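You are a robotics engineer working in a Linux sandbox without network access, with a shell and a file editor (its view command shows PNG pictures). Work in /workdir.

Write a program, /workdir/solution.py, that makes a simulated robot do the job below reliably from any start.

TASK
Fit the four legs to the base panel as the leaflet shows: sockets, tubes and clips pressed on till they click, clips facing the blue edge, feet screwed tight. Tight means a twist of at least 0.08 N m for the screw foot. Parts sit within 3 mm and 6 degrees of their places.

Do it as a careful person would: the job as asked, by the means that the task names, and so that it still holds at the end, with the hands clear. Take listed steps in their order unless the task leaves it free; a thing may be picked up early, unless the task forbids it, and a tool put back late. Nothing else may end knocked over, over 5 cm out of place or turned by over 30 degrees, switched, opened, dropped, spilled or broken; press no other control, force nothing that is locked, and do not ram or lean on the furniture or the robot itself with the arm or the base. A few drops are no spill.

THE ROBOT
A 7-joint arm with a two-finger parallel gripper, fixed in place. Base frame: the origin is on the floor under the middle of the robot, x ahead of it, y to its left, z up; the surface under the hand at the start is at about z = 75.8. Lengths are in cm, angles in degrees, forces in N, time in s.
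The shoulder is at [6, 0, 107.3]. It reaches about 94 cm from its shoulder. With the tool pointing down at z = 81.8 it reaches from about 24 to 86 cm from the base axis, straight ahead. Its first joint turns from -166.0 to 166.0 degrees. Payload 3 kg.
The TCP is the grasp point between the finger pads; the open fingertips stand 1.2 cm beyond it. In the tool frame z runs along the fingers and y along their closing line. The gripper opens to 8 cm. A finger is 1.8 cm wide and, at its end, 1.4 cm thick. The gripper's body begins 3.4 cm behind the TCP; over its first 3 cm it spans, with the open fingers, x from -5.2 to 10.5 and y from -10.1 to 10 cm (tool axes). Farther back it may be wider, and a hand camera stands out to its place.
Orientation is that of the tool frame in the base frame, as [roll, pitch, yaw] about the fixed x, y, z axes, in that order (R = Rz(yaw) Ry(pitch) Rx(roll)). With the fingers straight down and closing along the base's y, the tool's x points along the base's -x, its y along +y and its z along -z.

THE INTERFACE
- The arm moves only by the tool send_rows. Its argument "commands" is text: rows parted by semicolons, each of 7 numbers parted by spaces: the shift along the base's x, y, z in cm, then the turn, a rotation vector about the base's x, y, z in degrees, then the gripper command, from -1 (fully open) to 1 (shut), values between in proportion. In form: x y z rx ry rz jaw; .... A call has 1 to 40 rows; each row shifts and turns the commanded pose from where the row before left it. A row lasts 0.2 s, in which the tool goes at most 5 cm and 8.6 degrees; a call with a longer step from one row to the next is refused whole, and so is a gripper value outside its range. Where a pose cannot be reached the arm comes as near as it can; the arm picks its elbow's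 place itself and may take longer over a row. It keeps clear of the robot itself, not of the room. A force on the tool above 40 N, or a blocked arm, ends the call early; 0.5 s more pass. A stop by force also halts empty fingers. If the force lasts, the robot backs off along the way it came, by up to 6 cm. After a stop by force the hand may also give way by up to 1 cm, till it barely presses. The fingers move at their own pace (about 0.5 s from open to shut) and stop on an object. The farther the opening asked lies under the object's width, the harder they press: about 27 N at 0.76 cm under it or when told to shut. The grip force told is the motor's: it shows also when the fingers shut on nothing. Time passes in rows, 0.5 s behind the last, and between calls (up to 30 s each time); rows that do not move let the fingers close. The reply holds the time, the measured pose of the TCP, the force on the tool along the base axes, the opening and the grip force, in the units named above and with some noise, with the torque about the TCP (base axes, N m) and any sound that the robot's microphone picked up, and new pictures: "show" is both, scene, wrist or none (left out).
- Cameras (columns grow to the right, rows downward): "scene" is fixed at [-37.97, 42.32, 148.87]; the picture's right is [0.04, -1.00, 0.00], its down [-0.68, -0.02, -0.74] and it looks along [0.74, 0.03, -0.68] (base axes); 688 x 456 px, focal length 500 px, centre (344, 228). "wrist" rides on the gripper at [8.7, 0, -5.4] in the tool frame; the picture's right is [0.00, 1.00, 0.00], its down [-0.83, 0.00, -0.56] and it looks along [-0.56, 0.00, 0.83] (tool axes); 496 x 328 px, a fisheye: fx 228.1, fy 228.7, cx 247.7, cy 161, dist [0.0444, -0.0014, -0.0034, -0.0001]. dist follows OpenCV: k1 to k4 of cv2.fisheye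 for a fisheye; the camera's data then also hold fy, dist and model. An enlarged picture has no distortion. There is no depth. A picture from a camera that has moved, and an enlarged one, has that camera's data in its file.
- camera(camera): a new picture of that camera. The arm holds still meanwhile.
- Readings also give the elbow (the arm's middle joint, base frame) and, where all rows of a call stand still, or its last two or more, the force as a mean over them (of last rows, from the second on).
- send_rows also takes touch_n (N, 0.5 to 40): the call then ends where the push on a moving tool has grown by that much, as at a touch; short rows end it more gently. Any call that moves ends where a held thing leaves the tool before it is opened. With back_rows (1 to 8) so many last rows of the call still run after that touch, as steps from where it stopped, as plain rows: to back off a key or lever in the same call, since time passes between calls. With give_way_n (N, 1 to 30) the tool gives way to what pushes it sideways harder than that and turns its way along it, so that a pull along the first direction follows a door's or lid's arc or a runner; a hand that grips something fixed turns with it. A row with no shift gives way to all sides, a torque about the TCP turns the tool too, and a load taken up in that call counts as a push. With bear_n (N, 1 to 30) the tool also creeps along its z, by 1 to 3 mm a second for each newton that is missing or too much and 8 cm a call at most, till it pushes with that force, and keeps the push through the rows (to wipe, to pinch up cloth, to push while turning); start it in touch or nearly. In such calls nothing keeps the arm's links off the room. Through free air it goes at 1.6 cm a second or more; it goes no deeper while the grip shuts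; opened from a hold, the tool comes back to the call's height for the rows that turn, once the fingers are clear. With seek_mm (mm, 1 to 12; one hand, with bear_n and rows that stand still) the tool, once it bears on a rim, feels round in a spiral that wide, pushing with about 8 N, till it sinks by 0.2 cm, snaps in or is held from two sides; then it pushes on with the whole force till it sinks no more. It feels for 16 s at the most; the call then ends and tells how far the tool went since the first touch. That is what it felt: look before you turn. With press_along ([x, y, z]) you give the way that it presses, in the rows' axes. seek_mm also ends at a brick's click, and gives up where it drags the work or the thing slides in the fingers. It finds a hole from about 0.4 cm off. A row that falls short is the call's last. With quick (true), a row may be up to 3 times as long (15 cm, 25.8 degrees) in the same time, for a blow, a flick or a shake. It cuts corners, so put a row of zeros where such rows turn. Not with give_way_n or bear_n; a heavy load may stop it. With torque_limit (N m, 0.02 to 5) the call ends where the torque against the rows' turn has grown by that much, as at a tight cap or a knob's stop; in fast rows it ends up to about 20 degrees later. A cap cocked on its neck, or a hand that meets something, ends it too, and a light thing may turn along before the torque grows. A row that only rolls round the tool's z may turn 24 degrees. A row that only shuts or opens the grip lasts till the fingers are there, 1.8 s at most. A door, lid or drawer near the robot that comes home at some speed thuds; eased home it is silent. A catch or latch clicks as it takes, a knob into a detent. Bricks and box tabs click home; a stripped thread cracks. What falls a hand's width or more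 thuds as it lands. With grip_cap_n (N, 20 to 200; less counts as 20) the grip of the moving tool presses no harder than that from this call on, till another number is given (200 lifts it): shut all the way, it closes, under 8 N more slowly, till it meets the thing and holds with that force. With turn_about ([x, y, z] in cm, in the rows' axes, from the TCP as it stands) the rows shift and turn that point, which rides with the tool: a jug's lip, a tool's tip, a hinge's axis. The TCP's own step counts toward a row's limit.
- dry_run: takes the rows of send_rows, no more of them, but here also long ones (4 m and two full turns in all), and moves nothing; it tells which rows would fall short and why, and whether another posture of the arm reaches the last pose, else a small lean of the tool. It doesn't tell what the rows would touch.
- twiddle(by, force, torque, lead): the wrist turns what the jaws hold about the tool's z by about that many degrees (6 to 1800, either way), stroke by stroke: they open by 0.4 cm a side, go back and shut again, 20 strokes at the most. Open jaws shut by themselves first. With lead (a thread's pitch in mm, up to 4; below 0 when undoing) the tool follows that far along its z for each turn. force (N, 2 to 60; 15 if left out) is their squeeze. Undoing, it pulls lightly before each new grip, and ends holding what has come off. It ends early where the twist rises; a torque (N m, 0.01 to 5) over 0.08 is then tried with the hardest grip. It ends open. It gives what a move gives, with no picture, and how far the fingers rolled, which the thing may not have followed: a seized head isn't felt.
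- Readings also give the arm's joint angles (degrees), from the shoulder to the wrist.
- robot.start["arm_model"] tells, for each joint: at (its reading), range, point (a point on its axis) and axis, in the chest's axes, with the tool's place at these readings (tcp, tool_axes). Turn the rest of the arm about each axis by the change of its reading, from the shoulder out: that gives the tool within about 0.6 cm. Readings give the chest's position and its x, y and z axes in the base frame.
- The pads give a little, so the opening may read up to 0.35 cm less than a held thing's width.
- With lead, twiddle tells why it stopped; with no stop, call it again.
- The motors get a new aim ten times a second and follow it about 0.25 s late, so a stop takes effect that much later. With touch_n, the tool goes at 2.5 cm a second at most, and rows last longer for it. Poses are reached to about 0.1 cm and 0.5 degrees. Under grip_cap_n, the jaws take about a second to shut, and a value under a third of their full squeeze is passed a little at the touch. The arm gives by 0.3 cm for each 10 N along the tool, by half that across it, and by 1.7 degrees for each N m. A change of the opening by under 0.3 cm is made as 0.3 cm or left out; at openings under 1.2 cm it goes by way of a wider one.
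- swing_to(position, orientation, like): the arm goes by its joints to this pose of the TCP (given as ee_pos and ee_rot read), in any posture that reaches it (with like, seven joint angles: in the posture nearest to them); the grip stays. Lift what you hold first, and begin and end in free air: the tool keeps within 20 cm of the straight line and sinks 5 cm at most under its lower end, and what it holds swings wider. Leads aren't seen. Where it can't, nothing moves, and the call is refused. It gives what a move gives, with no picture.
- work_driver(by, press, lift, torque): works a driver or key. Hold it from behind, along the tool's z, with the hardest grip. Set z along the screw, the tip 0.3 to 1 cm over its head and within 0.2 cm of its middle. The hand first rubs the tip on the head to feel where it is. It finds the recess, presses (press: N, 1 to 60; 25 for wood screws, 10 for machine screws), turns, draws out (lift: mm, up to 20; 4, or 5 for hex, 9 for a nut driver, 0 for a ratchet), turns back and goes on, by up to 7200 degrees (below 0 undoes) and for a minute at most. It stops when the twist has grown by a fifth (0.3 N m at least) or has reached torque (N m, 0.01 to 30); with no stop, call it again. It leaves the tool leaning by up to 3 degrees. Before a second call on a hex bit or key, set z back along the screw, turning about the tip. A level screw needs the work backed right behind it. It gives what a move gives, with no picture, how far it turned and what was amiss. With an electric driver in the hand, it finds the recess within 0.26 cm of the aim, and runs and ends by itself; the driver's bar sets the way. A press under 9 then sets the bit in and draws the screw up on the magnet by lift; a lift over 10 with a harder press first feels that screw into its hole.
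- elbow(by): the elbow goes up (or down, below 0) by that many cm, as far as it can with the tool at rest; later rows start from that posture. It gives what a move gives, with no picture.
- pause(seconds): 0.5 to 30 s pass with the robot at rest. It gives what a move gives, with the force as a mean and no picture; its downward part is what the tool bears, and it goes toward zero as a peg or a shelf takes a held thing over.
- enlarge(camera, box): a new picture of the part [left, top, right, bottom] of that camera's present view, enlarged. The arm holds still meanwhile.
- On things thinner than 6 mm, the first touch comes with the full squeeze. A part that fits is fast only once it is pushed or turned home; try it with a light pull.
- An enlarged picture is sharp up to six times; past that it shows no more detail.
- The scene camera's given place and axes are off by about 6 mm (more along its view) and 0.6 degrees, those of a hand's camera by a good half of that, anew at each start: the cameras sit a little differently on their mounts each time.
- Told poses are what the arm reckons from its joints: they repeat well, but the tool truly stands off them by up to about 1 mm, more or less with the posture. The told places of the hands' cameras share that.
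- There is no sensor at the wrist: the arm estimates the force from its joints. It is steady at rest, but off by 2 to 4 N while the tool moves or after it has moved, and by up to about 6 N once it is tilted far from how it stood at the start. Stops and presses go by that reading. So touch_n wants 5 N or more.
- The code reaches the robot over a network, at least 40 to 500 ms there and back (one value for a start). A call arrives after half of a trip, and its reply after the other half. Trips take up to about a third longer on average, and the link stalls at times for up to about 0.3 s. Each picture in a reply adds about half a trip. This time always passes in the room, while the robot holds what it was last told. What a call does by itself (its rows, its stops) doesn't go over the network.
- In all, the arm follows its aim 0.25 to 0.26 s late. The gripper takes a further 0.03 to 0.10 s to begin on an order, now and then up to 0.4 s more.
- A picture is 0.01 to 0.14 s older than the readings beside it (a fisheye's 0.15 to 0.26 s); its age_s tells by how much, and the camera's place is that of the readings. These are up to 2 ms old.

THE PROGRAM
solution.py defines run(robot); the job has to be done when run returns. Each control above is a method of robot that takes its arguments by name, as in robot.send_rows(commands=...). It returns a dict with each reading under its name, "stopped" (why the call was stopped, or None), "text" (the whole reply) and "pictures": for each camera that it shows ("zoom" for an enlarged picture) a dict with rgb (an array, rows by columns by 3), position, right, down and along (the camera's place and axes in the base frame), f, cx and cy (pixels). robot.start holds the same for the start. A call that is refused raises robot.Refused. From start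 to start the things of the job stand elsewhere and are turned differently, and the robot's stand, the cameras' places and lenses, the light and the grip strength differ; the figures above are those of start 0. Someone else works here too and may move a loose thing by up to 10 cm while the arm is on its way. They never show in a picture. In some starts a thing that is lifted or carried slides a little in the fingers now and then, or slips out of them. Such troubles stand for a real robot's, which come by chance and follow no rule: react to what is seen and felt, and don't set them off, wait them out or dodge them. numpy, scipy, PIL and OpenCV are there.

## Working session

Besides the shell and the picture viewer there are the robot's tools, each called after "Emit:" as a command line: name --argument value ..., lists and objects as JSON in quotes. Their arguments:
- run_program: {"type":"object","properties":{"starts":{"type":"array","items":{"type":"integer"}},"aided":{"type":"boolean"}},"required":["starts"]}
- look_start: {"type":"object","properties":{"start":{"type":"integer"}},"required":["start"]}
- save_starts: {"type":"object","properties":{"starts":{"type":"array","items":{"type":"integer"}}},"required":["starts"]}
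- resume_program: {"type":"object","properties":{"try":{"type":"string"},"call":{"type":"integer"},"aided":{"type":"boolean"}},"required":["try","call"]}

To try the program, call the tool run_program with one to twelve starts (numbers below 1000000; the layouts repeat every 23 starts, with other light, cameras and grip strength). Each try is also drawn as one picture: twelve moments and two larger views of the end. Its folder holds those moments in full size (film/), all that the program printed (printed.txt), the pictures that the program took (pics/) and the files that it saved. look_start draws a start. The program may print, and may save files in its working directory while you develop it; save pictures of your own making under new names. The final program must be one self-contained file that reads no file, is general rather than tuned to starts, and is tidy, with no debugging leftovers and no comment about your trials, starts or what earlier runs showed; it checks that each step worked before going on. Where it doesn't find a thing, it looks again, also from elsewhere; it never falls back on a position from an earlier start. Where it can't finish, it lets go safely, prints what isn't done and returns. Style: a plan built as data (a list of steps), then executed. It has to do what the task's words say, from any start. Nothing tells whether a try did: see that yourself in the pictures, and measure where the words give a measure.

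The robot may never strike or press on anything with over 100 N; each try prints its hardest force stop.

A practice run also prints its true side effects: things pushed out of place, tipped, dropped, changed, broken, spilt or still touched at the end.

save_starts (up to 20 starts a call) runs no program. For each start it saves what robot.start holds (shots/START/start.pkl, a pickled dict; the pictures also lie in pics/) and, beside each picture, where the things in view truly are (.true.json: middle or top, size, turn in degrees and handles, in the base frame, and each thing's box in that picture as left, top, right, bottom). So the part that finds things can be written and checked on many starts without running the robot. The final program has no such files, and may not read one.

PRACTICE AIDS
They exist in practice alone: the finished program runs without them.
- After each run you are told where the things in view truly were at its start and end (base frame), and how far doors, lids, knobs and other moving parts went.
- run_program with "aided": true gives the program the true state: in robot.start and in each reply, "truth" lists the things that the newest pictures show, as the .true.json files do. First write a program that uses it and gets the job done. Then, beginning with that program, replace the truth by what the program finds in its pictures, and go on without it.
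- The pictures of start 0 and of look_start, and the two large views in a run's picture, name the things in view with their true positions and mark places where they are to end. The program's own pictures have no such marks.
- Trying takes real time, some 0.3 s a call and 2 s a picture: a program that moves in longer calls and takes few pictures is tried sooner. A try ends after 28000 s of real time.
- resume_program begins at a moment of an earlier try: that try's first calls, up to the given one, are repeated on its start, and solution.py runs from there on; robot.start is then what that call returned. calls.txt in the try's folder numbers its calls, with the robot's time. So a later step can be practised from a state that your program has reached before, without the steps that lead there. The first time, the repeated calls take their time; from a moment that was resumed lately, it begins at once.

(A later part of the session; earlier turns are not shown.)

View /tmp/a.png

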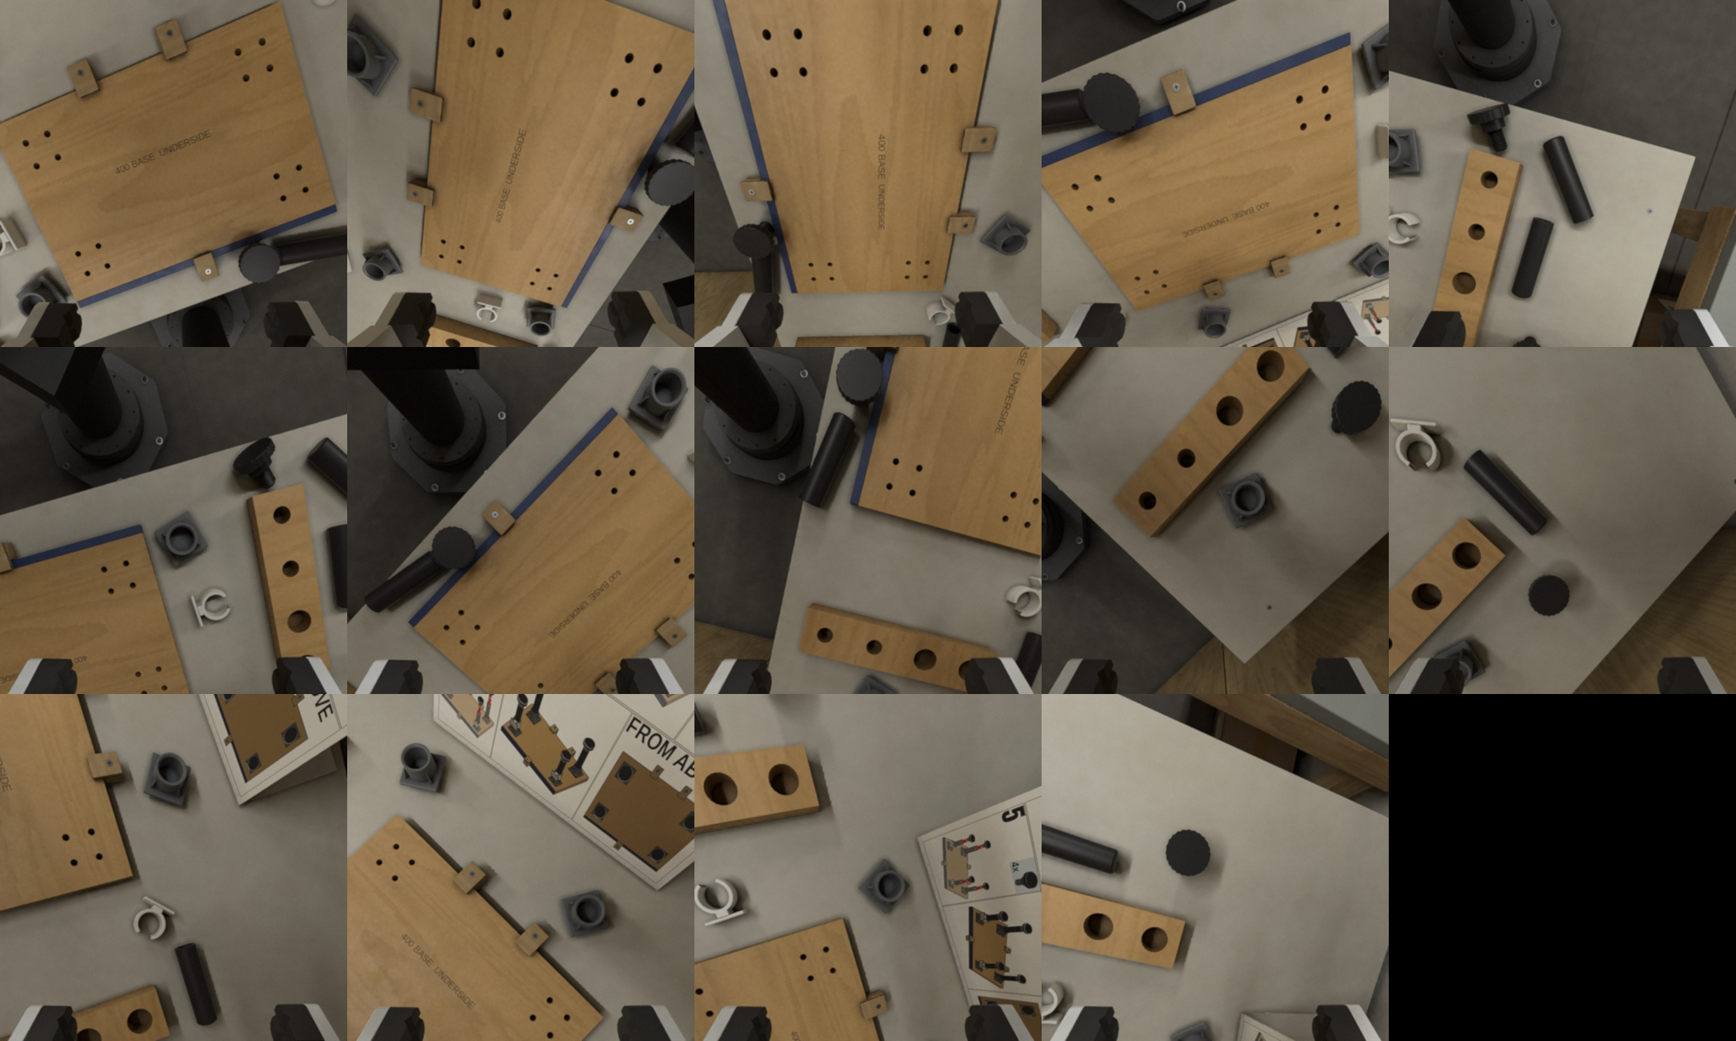

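```bash
cd /workdir && ls -la . src dev runs && cat src/00_base.py src/10_shapes.py
```

```text
.:
total 76
drwxr-xr-x  8 agent agent  4096 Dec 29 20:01 .
drwxr-xr-x 22 root  root   4096 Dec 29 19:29 ..
drwxr-xr-x  2 agent agent  4096 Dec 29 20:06 dev
drwxr-xr-x  2 agent agent  4096 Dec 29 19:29 pics
drwxr-xr-x  8 agent agent  4096 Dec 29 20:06 runs
drwxr-xr-x 30 agent agent  4096 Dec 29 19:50 shots
-rw-r--r--  1 agent agent 37694 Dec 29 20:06 solution.py
drwxr-xr-x  2 agent agent  4096 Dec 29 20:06 src
drwxr-xr-x  3 agent agent  4096 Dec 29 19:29 start0

dev:
total 72
drwxr-xr-x 2 agent agent 4096 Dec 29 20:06 .
drwxr-xr-x 8 agent agent 4096 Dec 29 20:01 ..
-rw-r--r-- 1 agent agent 2872 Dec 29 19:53 cal0.py
-rw-r--r-- 1 agent agent 2533 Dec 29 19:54 cal1.py
-rw-r--r-- 1 agent agent 1214 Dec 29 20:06 dbg.py
-rw-r--r-- 1 agent agent 1047 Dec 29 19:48 e1.py
-rw-r--r-- 1 agent agent 1103 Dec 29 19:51 e2.py
-rw-r--r-- 1 agent agent  965 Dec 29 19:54 e3.py
-rw-r--r-- 1 agent agent 1938 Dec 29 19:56 e4.py
-rw-r--r-- 1 agent agent 1029 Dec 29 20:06 e5.py
-rwxr-xr-x 1 agent agent   68 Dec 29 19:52 last
-rw-r--r-- 1 agent agent  362 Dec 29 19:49 mont.py
-rw-r--r-- 1 agent agent 4658 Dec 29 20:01 panel_guess.pkl
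-rw-r--r-- 1 agent agent 1071 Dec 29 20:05 t_ik.py
-rw-r--r-- 1 agent agent  964 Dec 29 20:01 t_panel.py
-rw-r--r-- 1 agent agent 4114 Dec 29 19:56 x0.py

runs:
total 32
drwxr-xr-x 8 agent agent 4096 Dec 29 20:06 .
drwxr-xr-x 8 agent agent 4096 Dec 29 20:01 ..
drwxr-xr-x 4 agent agent 4096 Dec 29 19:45 002_start0
drwxr-xr-x 4 agent agent 4096 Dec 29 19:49 003_start0
drwxr-xr-x 4 agent agent 4096 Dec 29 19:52 005_start0
drwxr-xr-x 4 agent agent 4096 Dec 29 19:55 006_start0
drwxr-xr-x 4 agent agent 4096 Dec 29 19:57 007_start0
drwxr-xr-x 4 agent agent 4096 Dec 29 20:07 008_start0

src:
total 52
drwxr-xr-x 2 agent agent 4096 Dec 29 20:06 .
drwxr-xr-x 8 agent agent 4096 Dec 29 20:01 ..
-rw-r--r-- 1 agent agent 2915 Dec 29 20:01 00_base.py
-rw-r--r-- 1 agent agent 8654 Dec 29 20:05 10_shapes.py
-rw-r--r-- 1 agent agent 7642 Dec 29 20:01 20_view.py
-rw-r--r-- 1 agent agent 7949 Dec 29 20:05 40_arm.py
-rw-r--r-- 1 agent agent 8291 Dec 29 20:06 50_motion.py
"""Fits four legs (socket, tube, clip, screw foot) to a base panel.

The hand camera is calibrated on the panel's holes, the table is surveyed, and a list of steps is
worked off. Each step looks at its part, plans a grip, measures the part in the hand, fits it and
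checks the result. Lengths are in cm, forces in N, angles in degrees; poses are 4 x 4 matrices.
"""
import itertools
import math
from dataclasses import dataclass, field

import cv2
import numpy as np
from scipy import ndimage
from scipy.optimize import least_squares
from scipy.spatial import cKDTree
from scipy.spatial.transform import Rotation

TABLE_Z = 74.0
PANEL_Z = 75.8
X, Y, Z = np.eye(3)

# Panel frame: origin on its top, amid the legs; x leads away from the blue edge.
LEG_PLACES = np.array([[8.2, 15.0, 0], [8.2, -15.0, 0], [-8.2, 15.0, 0], [-8.2, -15.0, 0]])
PEG_PLACES = np.array([[a, b, 0] for a in (-1.6, 1.6) for b in (-1.6, 1.6)])
HOLE_PLACES = (LEG_PLACES[:, None] + PEG_PLACES).reshape(-1, 3)


class Trouble(Exception):
    """An action did not work out; the step may be tried again."""


# ---------------------------------------------------------------- geometry

def unit(v):
    v = np.asarray(v, float)
    return v / np.maximum(np.linalg.norm(v, axis=-1, keepdims=True), 1e-12)


def pose(position=(0, 0, 0), rotation=None):
    result = np.eye(4)
    result[:3, 3] = position
    if rotation is not None:
        result[:3, :3] = rotation
    return result


def shift(x=0.0, y=0.0, z=0.0):
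    return pose((x, y, z))


def turn(axis, degrees):
    return pose(rotation=Rotation.from_rotvec(unit(axis) * math.radians(degrees)).as_matrix())


def twist(vector):
    """The pose for a shift and a rotation vector (radians)."""
    return pose(vector[:3], Rotation.from_rotvec(vector[3:6]).as_matrix())


def frame(position, z_axis, x_hint):
    z_axis = unit(z_axis)
    y_axis = unit(np.cross(z_axis, x_hint))
    return pose(position, np.column_stack([np.cross(y_axis, z_axis), y_axis, z_axis]))


def inverse(matrix):
    return np.linalg.inv(matrix)


def apply(matrix, points):
    return np.asarray(points, float) @ np.swapaxes(matrix[..., :3, :3], -1, -2) + (
        matrix[:3, 3] if matrix.ndim == 2 else matrix[..., None, :3, 3])


def moved(matrix, offset):
    result = np.array(matrix)
    result[..., :3, 3] += offset
    return result


def heading(degrees):
    return np.array([math.cos(math.radians(degrees)), math.sin(math.radians(degrees)), 0.0])


def bearing(vector):
    return math.degrees(math.atan2(vector[1], vector[0]))


def angle_between(a, b):
    return np.degrees(np.arccos(np.clip(np.sum(unit(a) * unit(b), axis=-1), -1, 1)))


def difference(start, end):
    """Shift and rotation vector (degrees, base axes) that lead from one pose to another."""
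    rotation = Rotation.from_matrix(end[:3, :3] @ start[:3, :3].T)
    return end[:3, 3] - start[:3, 3], np.degrees(rotation.as_rotvec())


# ---------------------------------------------------------------- shapes

class Solid:
    """A box, or a cylinder about its z, less any hollows."""

    def __init__(self, low, high, is_round=False, hollows=(), at=None):
        low, high = np.array(low, float), np.array(high, float)
        self.pose = (np.eye(4) if at is None else at) @ pose((low + high) / 2)
        self.back = inverse(self.pose)
        self.half, self.is_round, self.hollows = (high - low) / 2, is_round, hollows

    def distance(self, points):
        local = np.abs(apply(self.back, points))
        if self.is_round:
            gaps = [np.hypot(local[..., 0], local[..., 1]) - self.half[0], local[..., 2] - self.half[2]]
        else:
            gaps = [local[..., axis] - self.half[axis] for axis in range(3)]
        distance = np.sqrt(sum(np.maximum(gap, 0) ** 2 for gap in gaps))
        distance += np.minimum(np.maximum.reduce(gaps), 0)
        for hollow in self.hollows:
            distance = np.maximum(distance, -hollow.distance(points))
        return distance

    def span(self, eye, rays):
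        """How far along each ray the outer form is entered and left."""
        start, way = apply(self.back, eye), rays @ self.pose[:3, :3]
        way = np.where(np.abs(way) < 1e-9, 1e-9, way)
        first, second = (-self.half - start) / way, (self.half - start) / way
        enter, leave = np.minimum(first, second), np.maximum(first, second)
        if not self.is_round:
            return enter.max(-1), leave.min(-1)
        square = (way[..., :2] ** 2).sum(-1)
        middle = -(way[..., :2] @ start[:2]) / square
        root = middle ** 2 - (start[:2] @ start[:2] - self.half[0] ** 2) / square
        reach = np.where(root > 0, np.sqrt(np.abs(root)), -1e6)
        return np.maximum(middle - reach, enter[..., 2]), np.minimum(middle + reach, leave[..., 2])

    def hit(self, eye, rays):
        enter, leave = self.span(eye, rays)
        gaps = [hollow.span(eye, rays) for hollow in self.hollows]
        for gap_start, gap_end in gaps * len(gaps):
            enter = np.where((gap_start <= enter) & (enter < gap_end), gap_end, enter)
        return np.where((enter < leave) & (leave > 0), enter, np.inf)

    def skin(self, spacing):
        """Points all over the surface."""
        ticks = [np.linspace(-h, h, int(np.ceil(2 * h / spacing)) + 1) for h in self.half]
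        points = np.stack(np.meshgrid(*ticks, indexing="ij"), -1).reshape(-1, 3)
        points = points[(np.abs(points) > self.half - 1e-6).any(1)]
        if self.is_round:
            points[:, :2] = unit(points[:, :2]) * np.abs(points[:, :2]).max(1, keepdims=True)
        points = apply(self.pose, points)
        return points[self.distance(points) < 0.01]


def cylinder(radius, bottom, top, hollows=(), at=None):
    return Solid((-radius, -radius, bottom), (radius, radius, top), True, hollows, at)


def rim(radius, z, at=(0, 0, 0), arc=(0, 360), spacing=0.3):
    """Points and tangents along a level circle."""
    count = max(8, int(math.radians(arc[1] - arc[0]) * radius / spacing))
    angles = np.radians(arc[0] + (arc[1] - arc[0]) * (np.arange(count) + 0.5) / count)
    c, s, zero = np.cos(angles), np.sin(angles), np.zeros(count)
    return np.column_stack([radius * c + at[0], radius * s + at[1], zero + z, -s, c, zero])


def line(start, end, spacing=0.3):
    start, end = np.array(start, float), np.array(end, float)
    count = max(2, int(np.linalg.norm(end - start) / spacing))
    points = start + (end - start) * ((np.arange(count) + 1) / (count + 1))[:, None]
    return np.hstack([points, np.tile(unit(end - start), (count, 1))])


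def box_edges(low, high, spacing=0.3):
    corners = list(itertools.product(*zip(low, high)))
    return [line(a, b, spacing) for a, b in itertools.combinations(corners, 2)
            if sum(p != q for p, q in zip(a, b)) == 1]


class Shape:
    """Solids for clearance and sight, with the edges and round flanks that pictures show."""

    def __init__(self, name, solids, edges=(), flanks=(), shade="any"):
        self.name, self.solids, self.flanks, self.shade = name, solids, flanks, shade
        self.edges = np.vstack(edges) if len(edges) else np.zeros((0, 6))
        corners = np.vstack([apply(solid.pose, solid.half * list(itertools.product((-1, 1), repeat=3)))
                             for solid in solids])
        self.bounds = Solid(corners.min(0), corners.max(0))
        self.middle = self.bounds.pose[:3, 3]

    def distance(self, points):
        return np.minimum.reduce([solid.distance(points) for solid in self.solids])

    def hit(self, eye, rays):
        return np.minimum.reduce([solid.hit(eye, rays) for solid in self.solids])

    def skin(self, spacing):
        return np.vstack([solid.skin(spacing) for solid in self.solids])


SOCKET_HEIGHT, PEG_LENGTH, SOCKET_FLOOR = 3.9, 1.1, 1.5
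TUBE_LENGTH, TUBE_RADIUS = 11.5, 1.55
CLIP_HEIGHT = 2.4
FOOT_HEIGHT, STEM_LENGTH = 5.2, 2.6
BLOCK_HEIGHT = 3.2

SOCKET = Shape(
    "socket",
    [Solid((-2.8, -2.8, PEG_LENGTH), (2.8, 2.8, SOCKET_FLOOR)),
     cylinder(2.05, SOCKET_FLOOR, SOCKET_HEIGHT, [cylinder(1.63, 1.0, 4.5)])]
    + [cylinder(0.38, 0, PEG_LENGTH, at=pose(place)) for place in PEG_PLACES]
    + [Solid((2.0, -0.11, SOCKET_FLOOR), (2.5, 0.11, 3.0), at=turn(Z, a)) for a in (45, 135, 225, 315)],
    box_edges((-2.8, -2.8, PEG_LENGTH), (2.8, 2.8, SOCKET_FLOOR))
    + [rim(2.05, SOCKET_HEIGHT), rim(1.8, SOCKET_HEIGHT)],
    [(2.05, SOCKET_FLOOR, SOCKET_HEIGHT)], "grey")

TUBE = Shape(
    "tube", [cylinder(TUBE_RADIUS, 0, TUBE_LENGTH)],
    [rim(TUBE_RADIUS, 0.05), rim(TUBE_RADIUS, TUBE_LENGTH - 0.05)],
    [(TUBE_RADIUS, 0, TUBE_LENGTH)], "black")

# The clip's gap opens along its x; the plate is on the other side.
CLIP = Shape(
    "clip",
    [cylinder(2.04, 0, CLIP_HEIGHT, [cylinder(1.64, -1, 3), Solid((0, -0.93, -1), (3, 0.93, 3))]),
     Solid((-3.0, -2.3, 0), (-2.6, 2.3, CLIP_HEIGHT)), Solid((-2.6, -0.69, 0.3), (-1.9, 0.69, 2.1))],
    box_edges((-3.0, -2.3, 0), (-2.6, 2.3, CLIP_HEIGHT))
    + [rim(radius, z, arc=(31, 329)) for radius in (1.64, 2.04) for z in (0, CLIP_HEIGHT)]
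    + [line((1.42, side * 0.82, z), (1.77, side * 1.02, z), 0.12) for side in (-1, 1) for z in (0, CLIP_HEIGHT)],
    [(2.04, 0, CLIP_HEIGHT)], "white")

FOOT = Shape(
    "foot",
    [cylinder(0.95, 0, STEM_LENGTH), cylinder(1.55, STEM_LENGTH, 4.0), cylinder(2.67, 4.0, FOOT_HEIGHT)],
    [rim(0.8, 0), rim(1.55, STEM_LENGTH), rim(2.67, 4.0), rim(2.67, FOOT_HEIGHT - 0.1)],
    [(0.95, 0.2, STEM_LENGTH), (1.55, STEM_LENGTH, 4.0), (2.67, 4.0, FOOT_HEIGHT)], "black")

BLOCK = Shape(
    "block", [Solid((-14, -3.3, 0), (14, 3.3, BLOCK_HEIGHT))],
    box_edges((-14, -3.3, 0), (14, 3.3, BLOCK_HEIGHT), 0.6), shade="wood")

PANEL = Shape(
    "panel",
    [Solid((-14.3, -20, -1.8), (13.2, 20, 0)), Solid((-17.3, -1.5, -1.8), (-13.3, 1.5, 0.9))]
    + [Solid((12.1, y - 1.5, -1.8), (16.3, y + 1.5, 0.9)) for y in (-6.1, 6.1)])

# The room in the panel's frame: the table's top and what lies behind and beside it.
TABLE_X, TABLE_Y = (-21.0, 54.0), (-65.0, 65.0)
WALLS = Shape("walls", [Solid((55, -150, -80), (80, 150, 150)), Solid((-150, -110, -80), (80, -74, 150))])


def hand_shape(opening):
    """The gripper with its camera, in the tool's frame."""
    solids = []
    for side in (np.eye(4), turn(Z, 180)):
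        at = side @ shift(y=opening / 2)
        solids += [Solid((-0.9, 0, -0.9), (0.9, 1.5, 1.2), at=at),
                   Solid((-1.0, 0.4, -1.7), (1.0, 2.0, -0.9), at=at),
                   Solid((-1.1, 0.8, -3.4), (1.1, 2.6, -1.7), at=at)]
    return Shape("hand", solids + HAND_BODY)


HAND_BODY = [
    Solid((-2.1, -10.1, -6.0), (2.1, 10.1, -3.4)), Solid((-3.0, -10.2, -11.5), (3.0, 10.2, -6.0)),
    Solid((-5.2, -2.2, -8.8), (-2.7, 2.2, -4.2)), Solid((7.5, -1.5, -8.3), (11.1, 1.5, -4.4)),
    Solid((3.0, -0.7, -10.3), (7.5, 0.7, -6.3)), cylinder(4.6, -28.0, -10.5),
    Solid((3.0, -2.2, -15.5), (11.5, 2.2, -11.0), at=turn(Z, -45))]

# The hand camera in the tool's frame (right, down, along), and its fisheye lens.
CAMERA = pose((8.7, 0, -5.4), np.array([[0, 1, 0], [-0.827, 0, -0.562], [-0.562, 0, 0.827]]).T)


@dataclass(eq=False)
class Thing:
    shape: Shape
    pose: np.ndarray
    score: float = 1.0
    fitted: bool = False
    ends_known: bool = False
    failures: int = 0

    @property
    def middle(self):
        return apply(self.pose, self.shape.middle)

    def distance(self, points):
        return self.shape.distance(apply(inverse(self.pose), points))

    def hit(self, eye, rays):
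        return self.shape.hit(apply(inverse(self.pose), eye), rays @ self.pose[:3, :3])
```

```bash
cd /workdir && cat src/20_view.py src/40_arm.py
```

```text
# ---------------------------------------------------------------- pictures

class View:
    """One picture with its camera. `mount` corrects the told place of the camera."""

    def __init__(self, picture, mount=None, tool=None, opening=8.0):
        self.rgb = np.asarray(picture["rgb"])
        self.told = pose(picture["position"], np.column_stack(
            [picture["right"], picture["down"], picture["along"]]))
        self.focal = float(picture["f"])
        self.centre = np.array([picture["cx"], picture["cy"]], float) - 0.3
        self.tool, self.opening = tool, opening
        self.set_mount(np.eye(4) if mount is None else mount)
        smooth = cv2.GaussianBlur(self.rgb.astype(np.float32), (0, 0), 0.8)
        self.log_rgb = np.log(smooth + 12.0)

    def set_mount(self, mount):
        self.camera = self.told @ mount
        self.eye = self.camera[:3, 3]

    def project(self, points):
        local = (points - self.eye) @ self.camera[:3, :3]
        return self.focal * local[..., :2] / np.maximum(local[..., 2:], 1e-3) + self.centre

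    def depth(self, points):
        return (points - self.eye) @ self.camera[:3, 2]

    def on_level(self, pixels, z):
        """Where the rays through these pixels meet the level z."""
        flat = (np.atleast_2d(pixels) - self.centre) / self.focal
        rays = np.column_stack([flat, np.ones(len(flat))]) @ self.camera[:3, :3].T
        return self.eye + rays * ((z - self.eye[2]) / np.minimum(rays[:, 2], -1e-3))[:, None]

    def inside(self, pixels, border=3):
        rows, columns = self.rgb.shape[:2]
        return ((pixels > border) & (pixels < [columns - 1 - border, rows - 1 - border])).all(-1)


def sample(image, pixels):
    """Bilinear samples of an image at an array (rows, columns, 2) of places."""
    return cv2.remap(image, np.asarray(pixels, np.float32), None, cv2.INTER_LINEAR,
                     borderMode=cv2.BORDER_REPLICATE)


class Grid:
    """A level map; its rows run along the x of `origin` and its columns along the y."""

    def __init__(self, origin, x_range, y_range, step):
        self.origin, self.step = origin, step
        self.xs, self.ys = np.arange(*x_range, step), np.arange(*y_range, step)
        self.local = np.stack(np.meshgrid(self.xs, self.ys, [0.0], indexing="ij"), -1)[:, :, 0]

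    def points(self, z):
        points = apply(self.origin, self.local)
        points[..., 2] = z
        return points

    def place(self, row, column, z):
        return np.append(apply(self.origin, self.local[row, column])[:2], z)


def warmth(log_rgb):
    """High on wood, low on blue and whatever the brightness."""
    return log_rgb[..., 0] - log_rgb[..., 2]


def correlate(image, kernel):
    return cv2.filter2D(image.astype(np.float32), -1, kernel.astype(np.float32),
                        borderType=cv2.BORDER_CONSTANT)


def kernel_axes(radius, step, degrees=0.0):
    """Coordinates along and across a heading for the cells of a square kernel."""
    ticks = np.arange(-round(radius / step), round(radius / step) + 1) * step
    x, y = np.meshgrid(ticks, ticks, indexing="ij")
    c, s, _ = heading(degrees)
    return c * x + s * y, c * y - s * x


def averaging(mask):
    return mask / max(mask.sum(), 1)


def guess_panel(view):
    """Rough pose of the panel, a wooden oblong with a blue edge, and how well it matches."""
    grid = Grid(np.eye(4), (-50, 110), (-100, 110), 0.5)
    points = grid.points(PANEL_Z)
    pixels = view.project(points)
    seen = view.inside(pixels) & (view.depth(points) > 5)
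    colour = sample(view.log_rgb, pixels)
    reach = np.hypot(points[..., 0], points[..., 1])
    near = seen & (reach > 35) & (reach < 90)
    if near.sum() < 500:
        return None, 0.0
    tone, light = warmth(colour), colour.mean(-1)
    neutral = np.percentile(tone[near & (light > np.percentile(light[near], 60))], 30)
    wood = np.clip((tone - neutral - 0.2) / 0.2, 0, 1) * seen
    blue = np.clip((neutral - tone - 0.15) / 0.2, 0, 1) * seen
    best = (None, 0.0)
    for degrees in range(-180, 180, 4):
        u, v = kernel_axes(29, grid.step, degrees)
        top = (abs(u) < 13) & (abs(v) < 19.5)
        rim = (abs(u + 0.5) < 17.5) & (abs(v) < 23.5) & ((abs(u + 0.5) > 14.5) | (abs(v) > 21))
        edge = (abs(u + 14) < 1.0) & (abs(v) < 20)
        score = correlate(wood, averaging(top) - averaging(rim)) + correlate(blue, averaging(edge))
        score[(reach < 30) | (reach > 90)] = 0
        row, column = np.unravel_index(score.argmax(), score.shape)
        if score[row, column] > best[1]:
            best = (pose(grid.place(row, column, PANEL_Z)) @ turn(Z, degrees), float(score[row, column]))
    return best


def dark_dots(view):
    """Middles (pixels) of the small dark spots on wood."""
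    size = max(9, int(view.focal * 2.4 / (view.eye[2] - PANEL_Z)) | 1)
    around = cv2.medianBlur(view.rgb, size).astype(np.float32) + 1
    ratio = view.rgb[..., 0] / around[..., 0]
    spots = (ratio < 0.62) & (around[..., 0] > 1.3 * around[..., 2])
    count, labels, stats, _ = cv2.connectedComponentsWithStats(spots.astype(np.uint8))
    dots = []
    for label in range(1, count):
        if 4 < stats[label, cv2.CC_STAT_AREA] < 0.3 * size * size:
            rows, columns = np.nonzero(cv2.dilate((labels == label).astype(np.uint8), np.ones((3, 3))))
            weight = np.clip((0.85 - ratio[rows, columns]) / 0.3, 0, 1)
            dots.append([np.average(columns, weights=weight), np.average(rows, weights=weight)])
    return np.array(dots).reshape(-1, 2)


def match_holes(view, guess):
    """The panel pose near a guess that explains the most dark dots as holes, and their number."""
    dots = view.on_level(dark_dots(view), PANEL_Z)
    if len(dots) < 6:
        return guess, 0
    tree = cKDTree(dots)
    best = (guess, 0.0)
    for degrees in np.arange(-12, 12.1, 1.0):
        turned = guess @ turn(Z, degrees)
        holes = apply(turned, HOLE_PLACES)
        offsets = (dots[:, None] - holes).reshape(-1, 3)
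        offsets = offsets[np.linalg.norm(offsets, axis=1) < 8]
        if len(offsets):
            votes = np.clip(1.2 - tree.query(holes + offsets[:, None])[0] / 0.6, 0, 1).sum(1)
            if votes.max() > best[1]:
                best = (moved(turned, offsets[votes.argmax()]), votes.max())
    return best[0], int((tree.query(apply(best[0], HOLE_PLACES))[0] < 0.6).sum())


def calibrate(views, panel):
    """Camera mount and panel pose from the holes in several views, the residual and the count."""
    dots = [dark_dots(view) for view in views]
    state = np.zeros(10)

    def place(values):
        for view in views:
            view.set_mount(twist(values[:6]))
        return panel @ twist([*values[6:9], 0, 0, values[9]])

    def residuals(values, pairs):
        holes = apply(place(values), HOLE_PLACES)
        errors = [(view.project(holes[index]) - pixels).ravel() for view, index, pixels in pairs]
        return np.concatenate(errors + [values[:3] * 0.3, values[3:6] * 15, values[8:9] * 2])

    for gate in (1.2, 0.5, 0.2):
        holes = apply(place(state), HOLE_PLACES)
        pairs = []
        for view, pixels in zip(views, dots):
            if len(pixels):
                distance, nearest = cKDTree(view.on_level(pixels, holes[0, 2])).query(holes)
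                pairs.append((view, np.nonzero(distance < gate)[0], pixels[nearest[distance < gate]]))
        solution = least_squares(residuals, state, loss="soft_l1", f_scale=0.3, args=(pairs,))
        state = solution.x
    used = sum(len(index) >= 6 for _, index, _ in pairs)
    return twist(state[:6]), place(state), float(np.std(solution.fun)), used


# ---------------------------------------------------------------- the arm as a model

class Chain:
    """Kinematics for many postures at once."""

    def __init__(self, start):
        model = start["arm_model"]
        chest = pose(start["chest position"], np.array(start["chest axes"], float).T)
        self.at = np.array(model["at"], float)
        self.low, self.high = np.array(model["range"], float).T
        self.points = apply(chest, model["point"])
        self.axes = unit(np.array(model["axis"], float) @ chest[:3, :3].T)
        self.tool = chest @ pose(model["tcp"], Rotation.from_matrix(np.array(model["tool_axes"]).T).as_matrix())
        self.shoulder = self.points[1]
        self.crosses = np.array([np.cross(np.eye(3), axis) for axis in self.axes])
        forearm, across = self.axes[4], self.axes[5]
        balls = [(0, 0, 6.0), (0, 8, 5.5), (8, 7.5, 5.0), (16, 4, 6.0), (24, 0, 7.0), (32, 0, 7.0)]
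        self.balls = np.array([self.points[5] - back * forearm + side * across for back, side, _ in balls])
        self.radii = np.array([radius for _, _, radius in balls])

    def links(self, joints):
        """How each link has moved from the model's posture."""
        angles = np.radians(np.atleast_2d(joints) - self.at)[..., None, None]
        own = np.tile(np.eye(4), angles.shape[:2] + (1, 1))
        own[..., :3, :3] += np.sin(angles) * self.crosses + (1 - np.cos(angles)) * (self.crosses @ self.crosses)
        own[..., :3, 3] = self.points - (own[..., :3, :3] @ self.points[..., None])[..., 0]
        for index in range(1, 7):
            own[:, index] = own[:, index - 1] @ own[:, index]
        return own

    def tool_at(self, joints):
        return self.links(joints)[:, 6] @ self.tool

    def error_and_jacobian(self, joints, targets):
        """Both with turns weighted as shifts of a point 20 cm out."""
        links = self.links(joints)
        tool = links[:, 6] @ self.tool
        axes = (links[..., :3, :3] @ self.axes[..., None])[..., 0]
        points = (links[..., :3, :3] @ self.points[..., None])[..., 0] + links[..., :3, 3]
        jacobian = np.concatenate([np.cross(axes, tool[:, None, :3, 3] - points), 20 * axes], -1)
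        rotation = Rotation.from_matrix(targets[:, :3, :3] @ tool[:, :3, :3].transpose(0, 2, 1))
        error = np.hstack([targets[:, :3, 3] - tool[:, :3, 3], 20 * rotation.as_rotvec()])
        return error, jacobian.transpose(0, 2, 1)

    def strain(self, joints):
        """How awkward a posture is (a twisted arm, joints near their ends), and its slope."""
        twist_weights = np.array([0, 0, 1 / 50, 0, 1 / 110, 0, 0]) ** 2
        over = np.maximum(joints - self.high + 25, 0) - np.maximum(self.low + 25 - joints, 0)
        return ((twist_weights * joints ** 2 + (over / 16) ** 2).sum(-1),
                2 * twist_weights * joints + 2 * over / 16 ** 2)

    def solve(self, targets, seeds, rounds=40, relax=True):
        """Joint angles for tool poses, and whether they are met. `relax` also eases the posture."""
        joints = np.array(np.broadcast_to(seeds, (len(targets), 7)), float)
        low, high = self.low + 5, self.high - 5
        low[3] = 30.0
        for count in range(rounds):
            error, jacobian = self.error_and_jacobian(joints, targets)
            error *= np.minimum(1, 14 / (np.linalg.norm(error, axis=1, keepdims=True) + 1e-9))
            ease = np.zeros_like(joints)
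            if relax and count < rounds - 8:
                ease = -np.clip(4.0 * self.strain(joints)[1], -0.08, 0.08)
            wanted = error - (jacobian @ ease[..., None])[..., 0]
            normal = jacobian @ jacobian.transpose(0, 2, 1) + (4.0 if count < rounds - 12 else 0.3) * np.eye(6)
            step = ease + (jacobian.transpose(0, 2, 1) @ np.linalg.solve(normal, wanted[..., None]))[..., 0]
            joints += np.clip(np.degrees(step), -20, 20)
            joints[:, :6] = np.clip(joints[:, :6], low[:6], high[:6])
            if relax:
                middle = (low[6] + high[6]) / 2
                joints[:, 6] = (joints[:, 6] - middle + 180) % 360 - 180 + middle
        error, _ = self.error_and_jacobian(joints, targets)
        return joints, (np.linalg.norm(error, axis=1) < 0.05) & (joints[:, 6] > low[6]) & (joints[:, 6] < high[6])

    def reach(self, targets):
        """The easiest posture for each tool pose, and its strain (infinite if out of reach)."""
        targets = np.asarray(targets)
        wrists = targets[:, :3, 3] - 20.7 * targets[:, :3, 2] - self.shoulder
        best, strain = np.zeros((len(targets), 7)), np.full(len(targets), np.inf)
        close = np.linalg.norm(wrists, axis=1) < 81
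        for roll in (0, 70, -70):
            todo = np.nonzero(close & (strain > 1.5))[0]
            if len(todo):
                seeds = np.tile([0.0, 25, 0, 95, roll, 55, 0], (len(todo), 1))
                seeds[:, 0] = np.degrees(np.arctan2(wrists[todo, 1], wrists[todo, 0]))
                rest = self.tool_at(seeds)[:, :3, :3].transpose(0, 2, 1) @ targets[todo, :3, :3]
                seeds[:, 6] = np.degrees(np.arctan2(rest[:, 1, 0] - rest[:, 0, 1], rest[:, 0, 0] + rest[:, 1, 1]))
                joints, met = self.solve(targets[todo], seeds)
                value = np.where(met, self.strain(joints)[0] + (np.maximum(55 - joints[:, 3], 0) / 15) ** 2, np.inf)
                better = value < strain[todo]
                best[todo[better]], strain[todo[better]] = joints[better], value[better]
        return best, strain

    def follow(self, joints, targets):
        """The postures along a series of near tool poses, or None if one is not reached."""
        postures = []
        for target in targets:
            solution, met = self.solve(target[None], joints, rounds=8, relax=False)
            if not met[0] or np.abs(solution[0] - joints).max() > 45:
                return None
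            joints = solution[0]
            postures.append(joints)
        return np.array(postures)


def gap_to(things, points, radii=0.0, enough=3.0):
    """The least gap between points (or balls) and things, counted up to `enough`."""
    radii = np.broadcast_to(radii, points.shape[:-1]).ravel()
    points = points.reshape(-1, 3)
    least = enough
    for thing in things:
        reach = np.linalg.norm(thing.shape.bounds.half) + enough
        near = ((points - thing.middle) ** 2).sum(1) < (reach + radii) ** 2
        if near.any():
            least = min(least, (thing.distance(points[near]) - radii[near]).min())
    return least


class Body:
    """The hand at one opening, with its load, for tests of clearance."""

    skins = {}

    def __init__(self, chain, opening, load=None):
        key = round(opening, 1)
        if key not in self.skins:
            solids = hand_shape(key).solids
            self.skins[key] = np.vstack([solid.skin(0.6) for solid in solids[:6]]
                                        + [solid.skin(1.3) for solid in solids[6:9]]
                                        + [solid.skin(1.8) for solid in solids[9:]])
        self.chain, self.points = chain, self.skins[key]
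        if load is not None:
            self.points = np.vstack([self.points, apply(load.pose, load.shape.skin(0.9))])

    def hand_gap(self, things, tools, enough=3.0):
        points = apply(np.reshape(tools, (-1, 4, 4)), self.points)
        from_column = np.hypot(*(points - self.chain.shoulder).T[:2]).min() - 13.0
        return min(points[..., 2].min() - TABLE_Z, from_column, gap_to(things, points, enough=enough))

    def arm_gap(self, things, joints, enough=3.0):
        balls = apply(self.chain.links(joints)[:, 4], self.chain.balls)
        return min((balls[..., 2] - self.chain.radii).min() - TABLE_Z,
                   gap_to(things, balls, self.chain.radii, enough))

    def gap(self, things, joints, enough=3.0):
        return min(self.arm_gap(things, joints, enough),
                   self.hand_gap(things, self.chain.tool_at(joints), enough))
```

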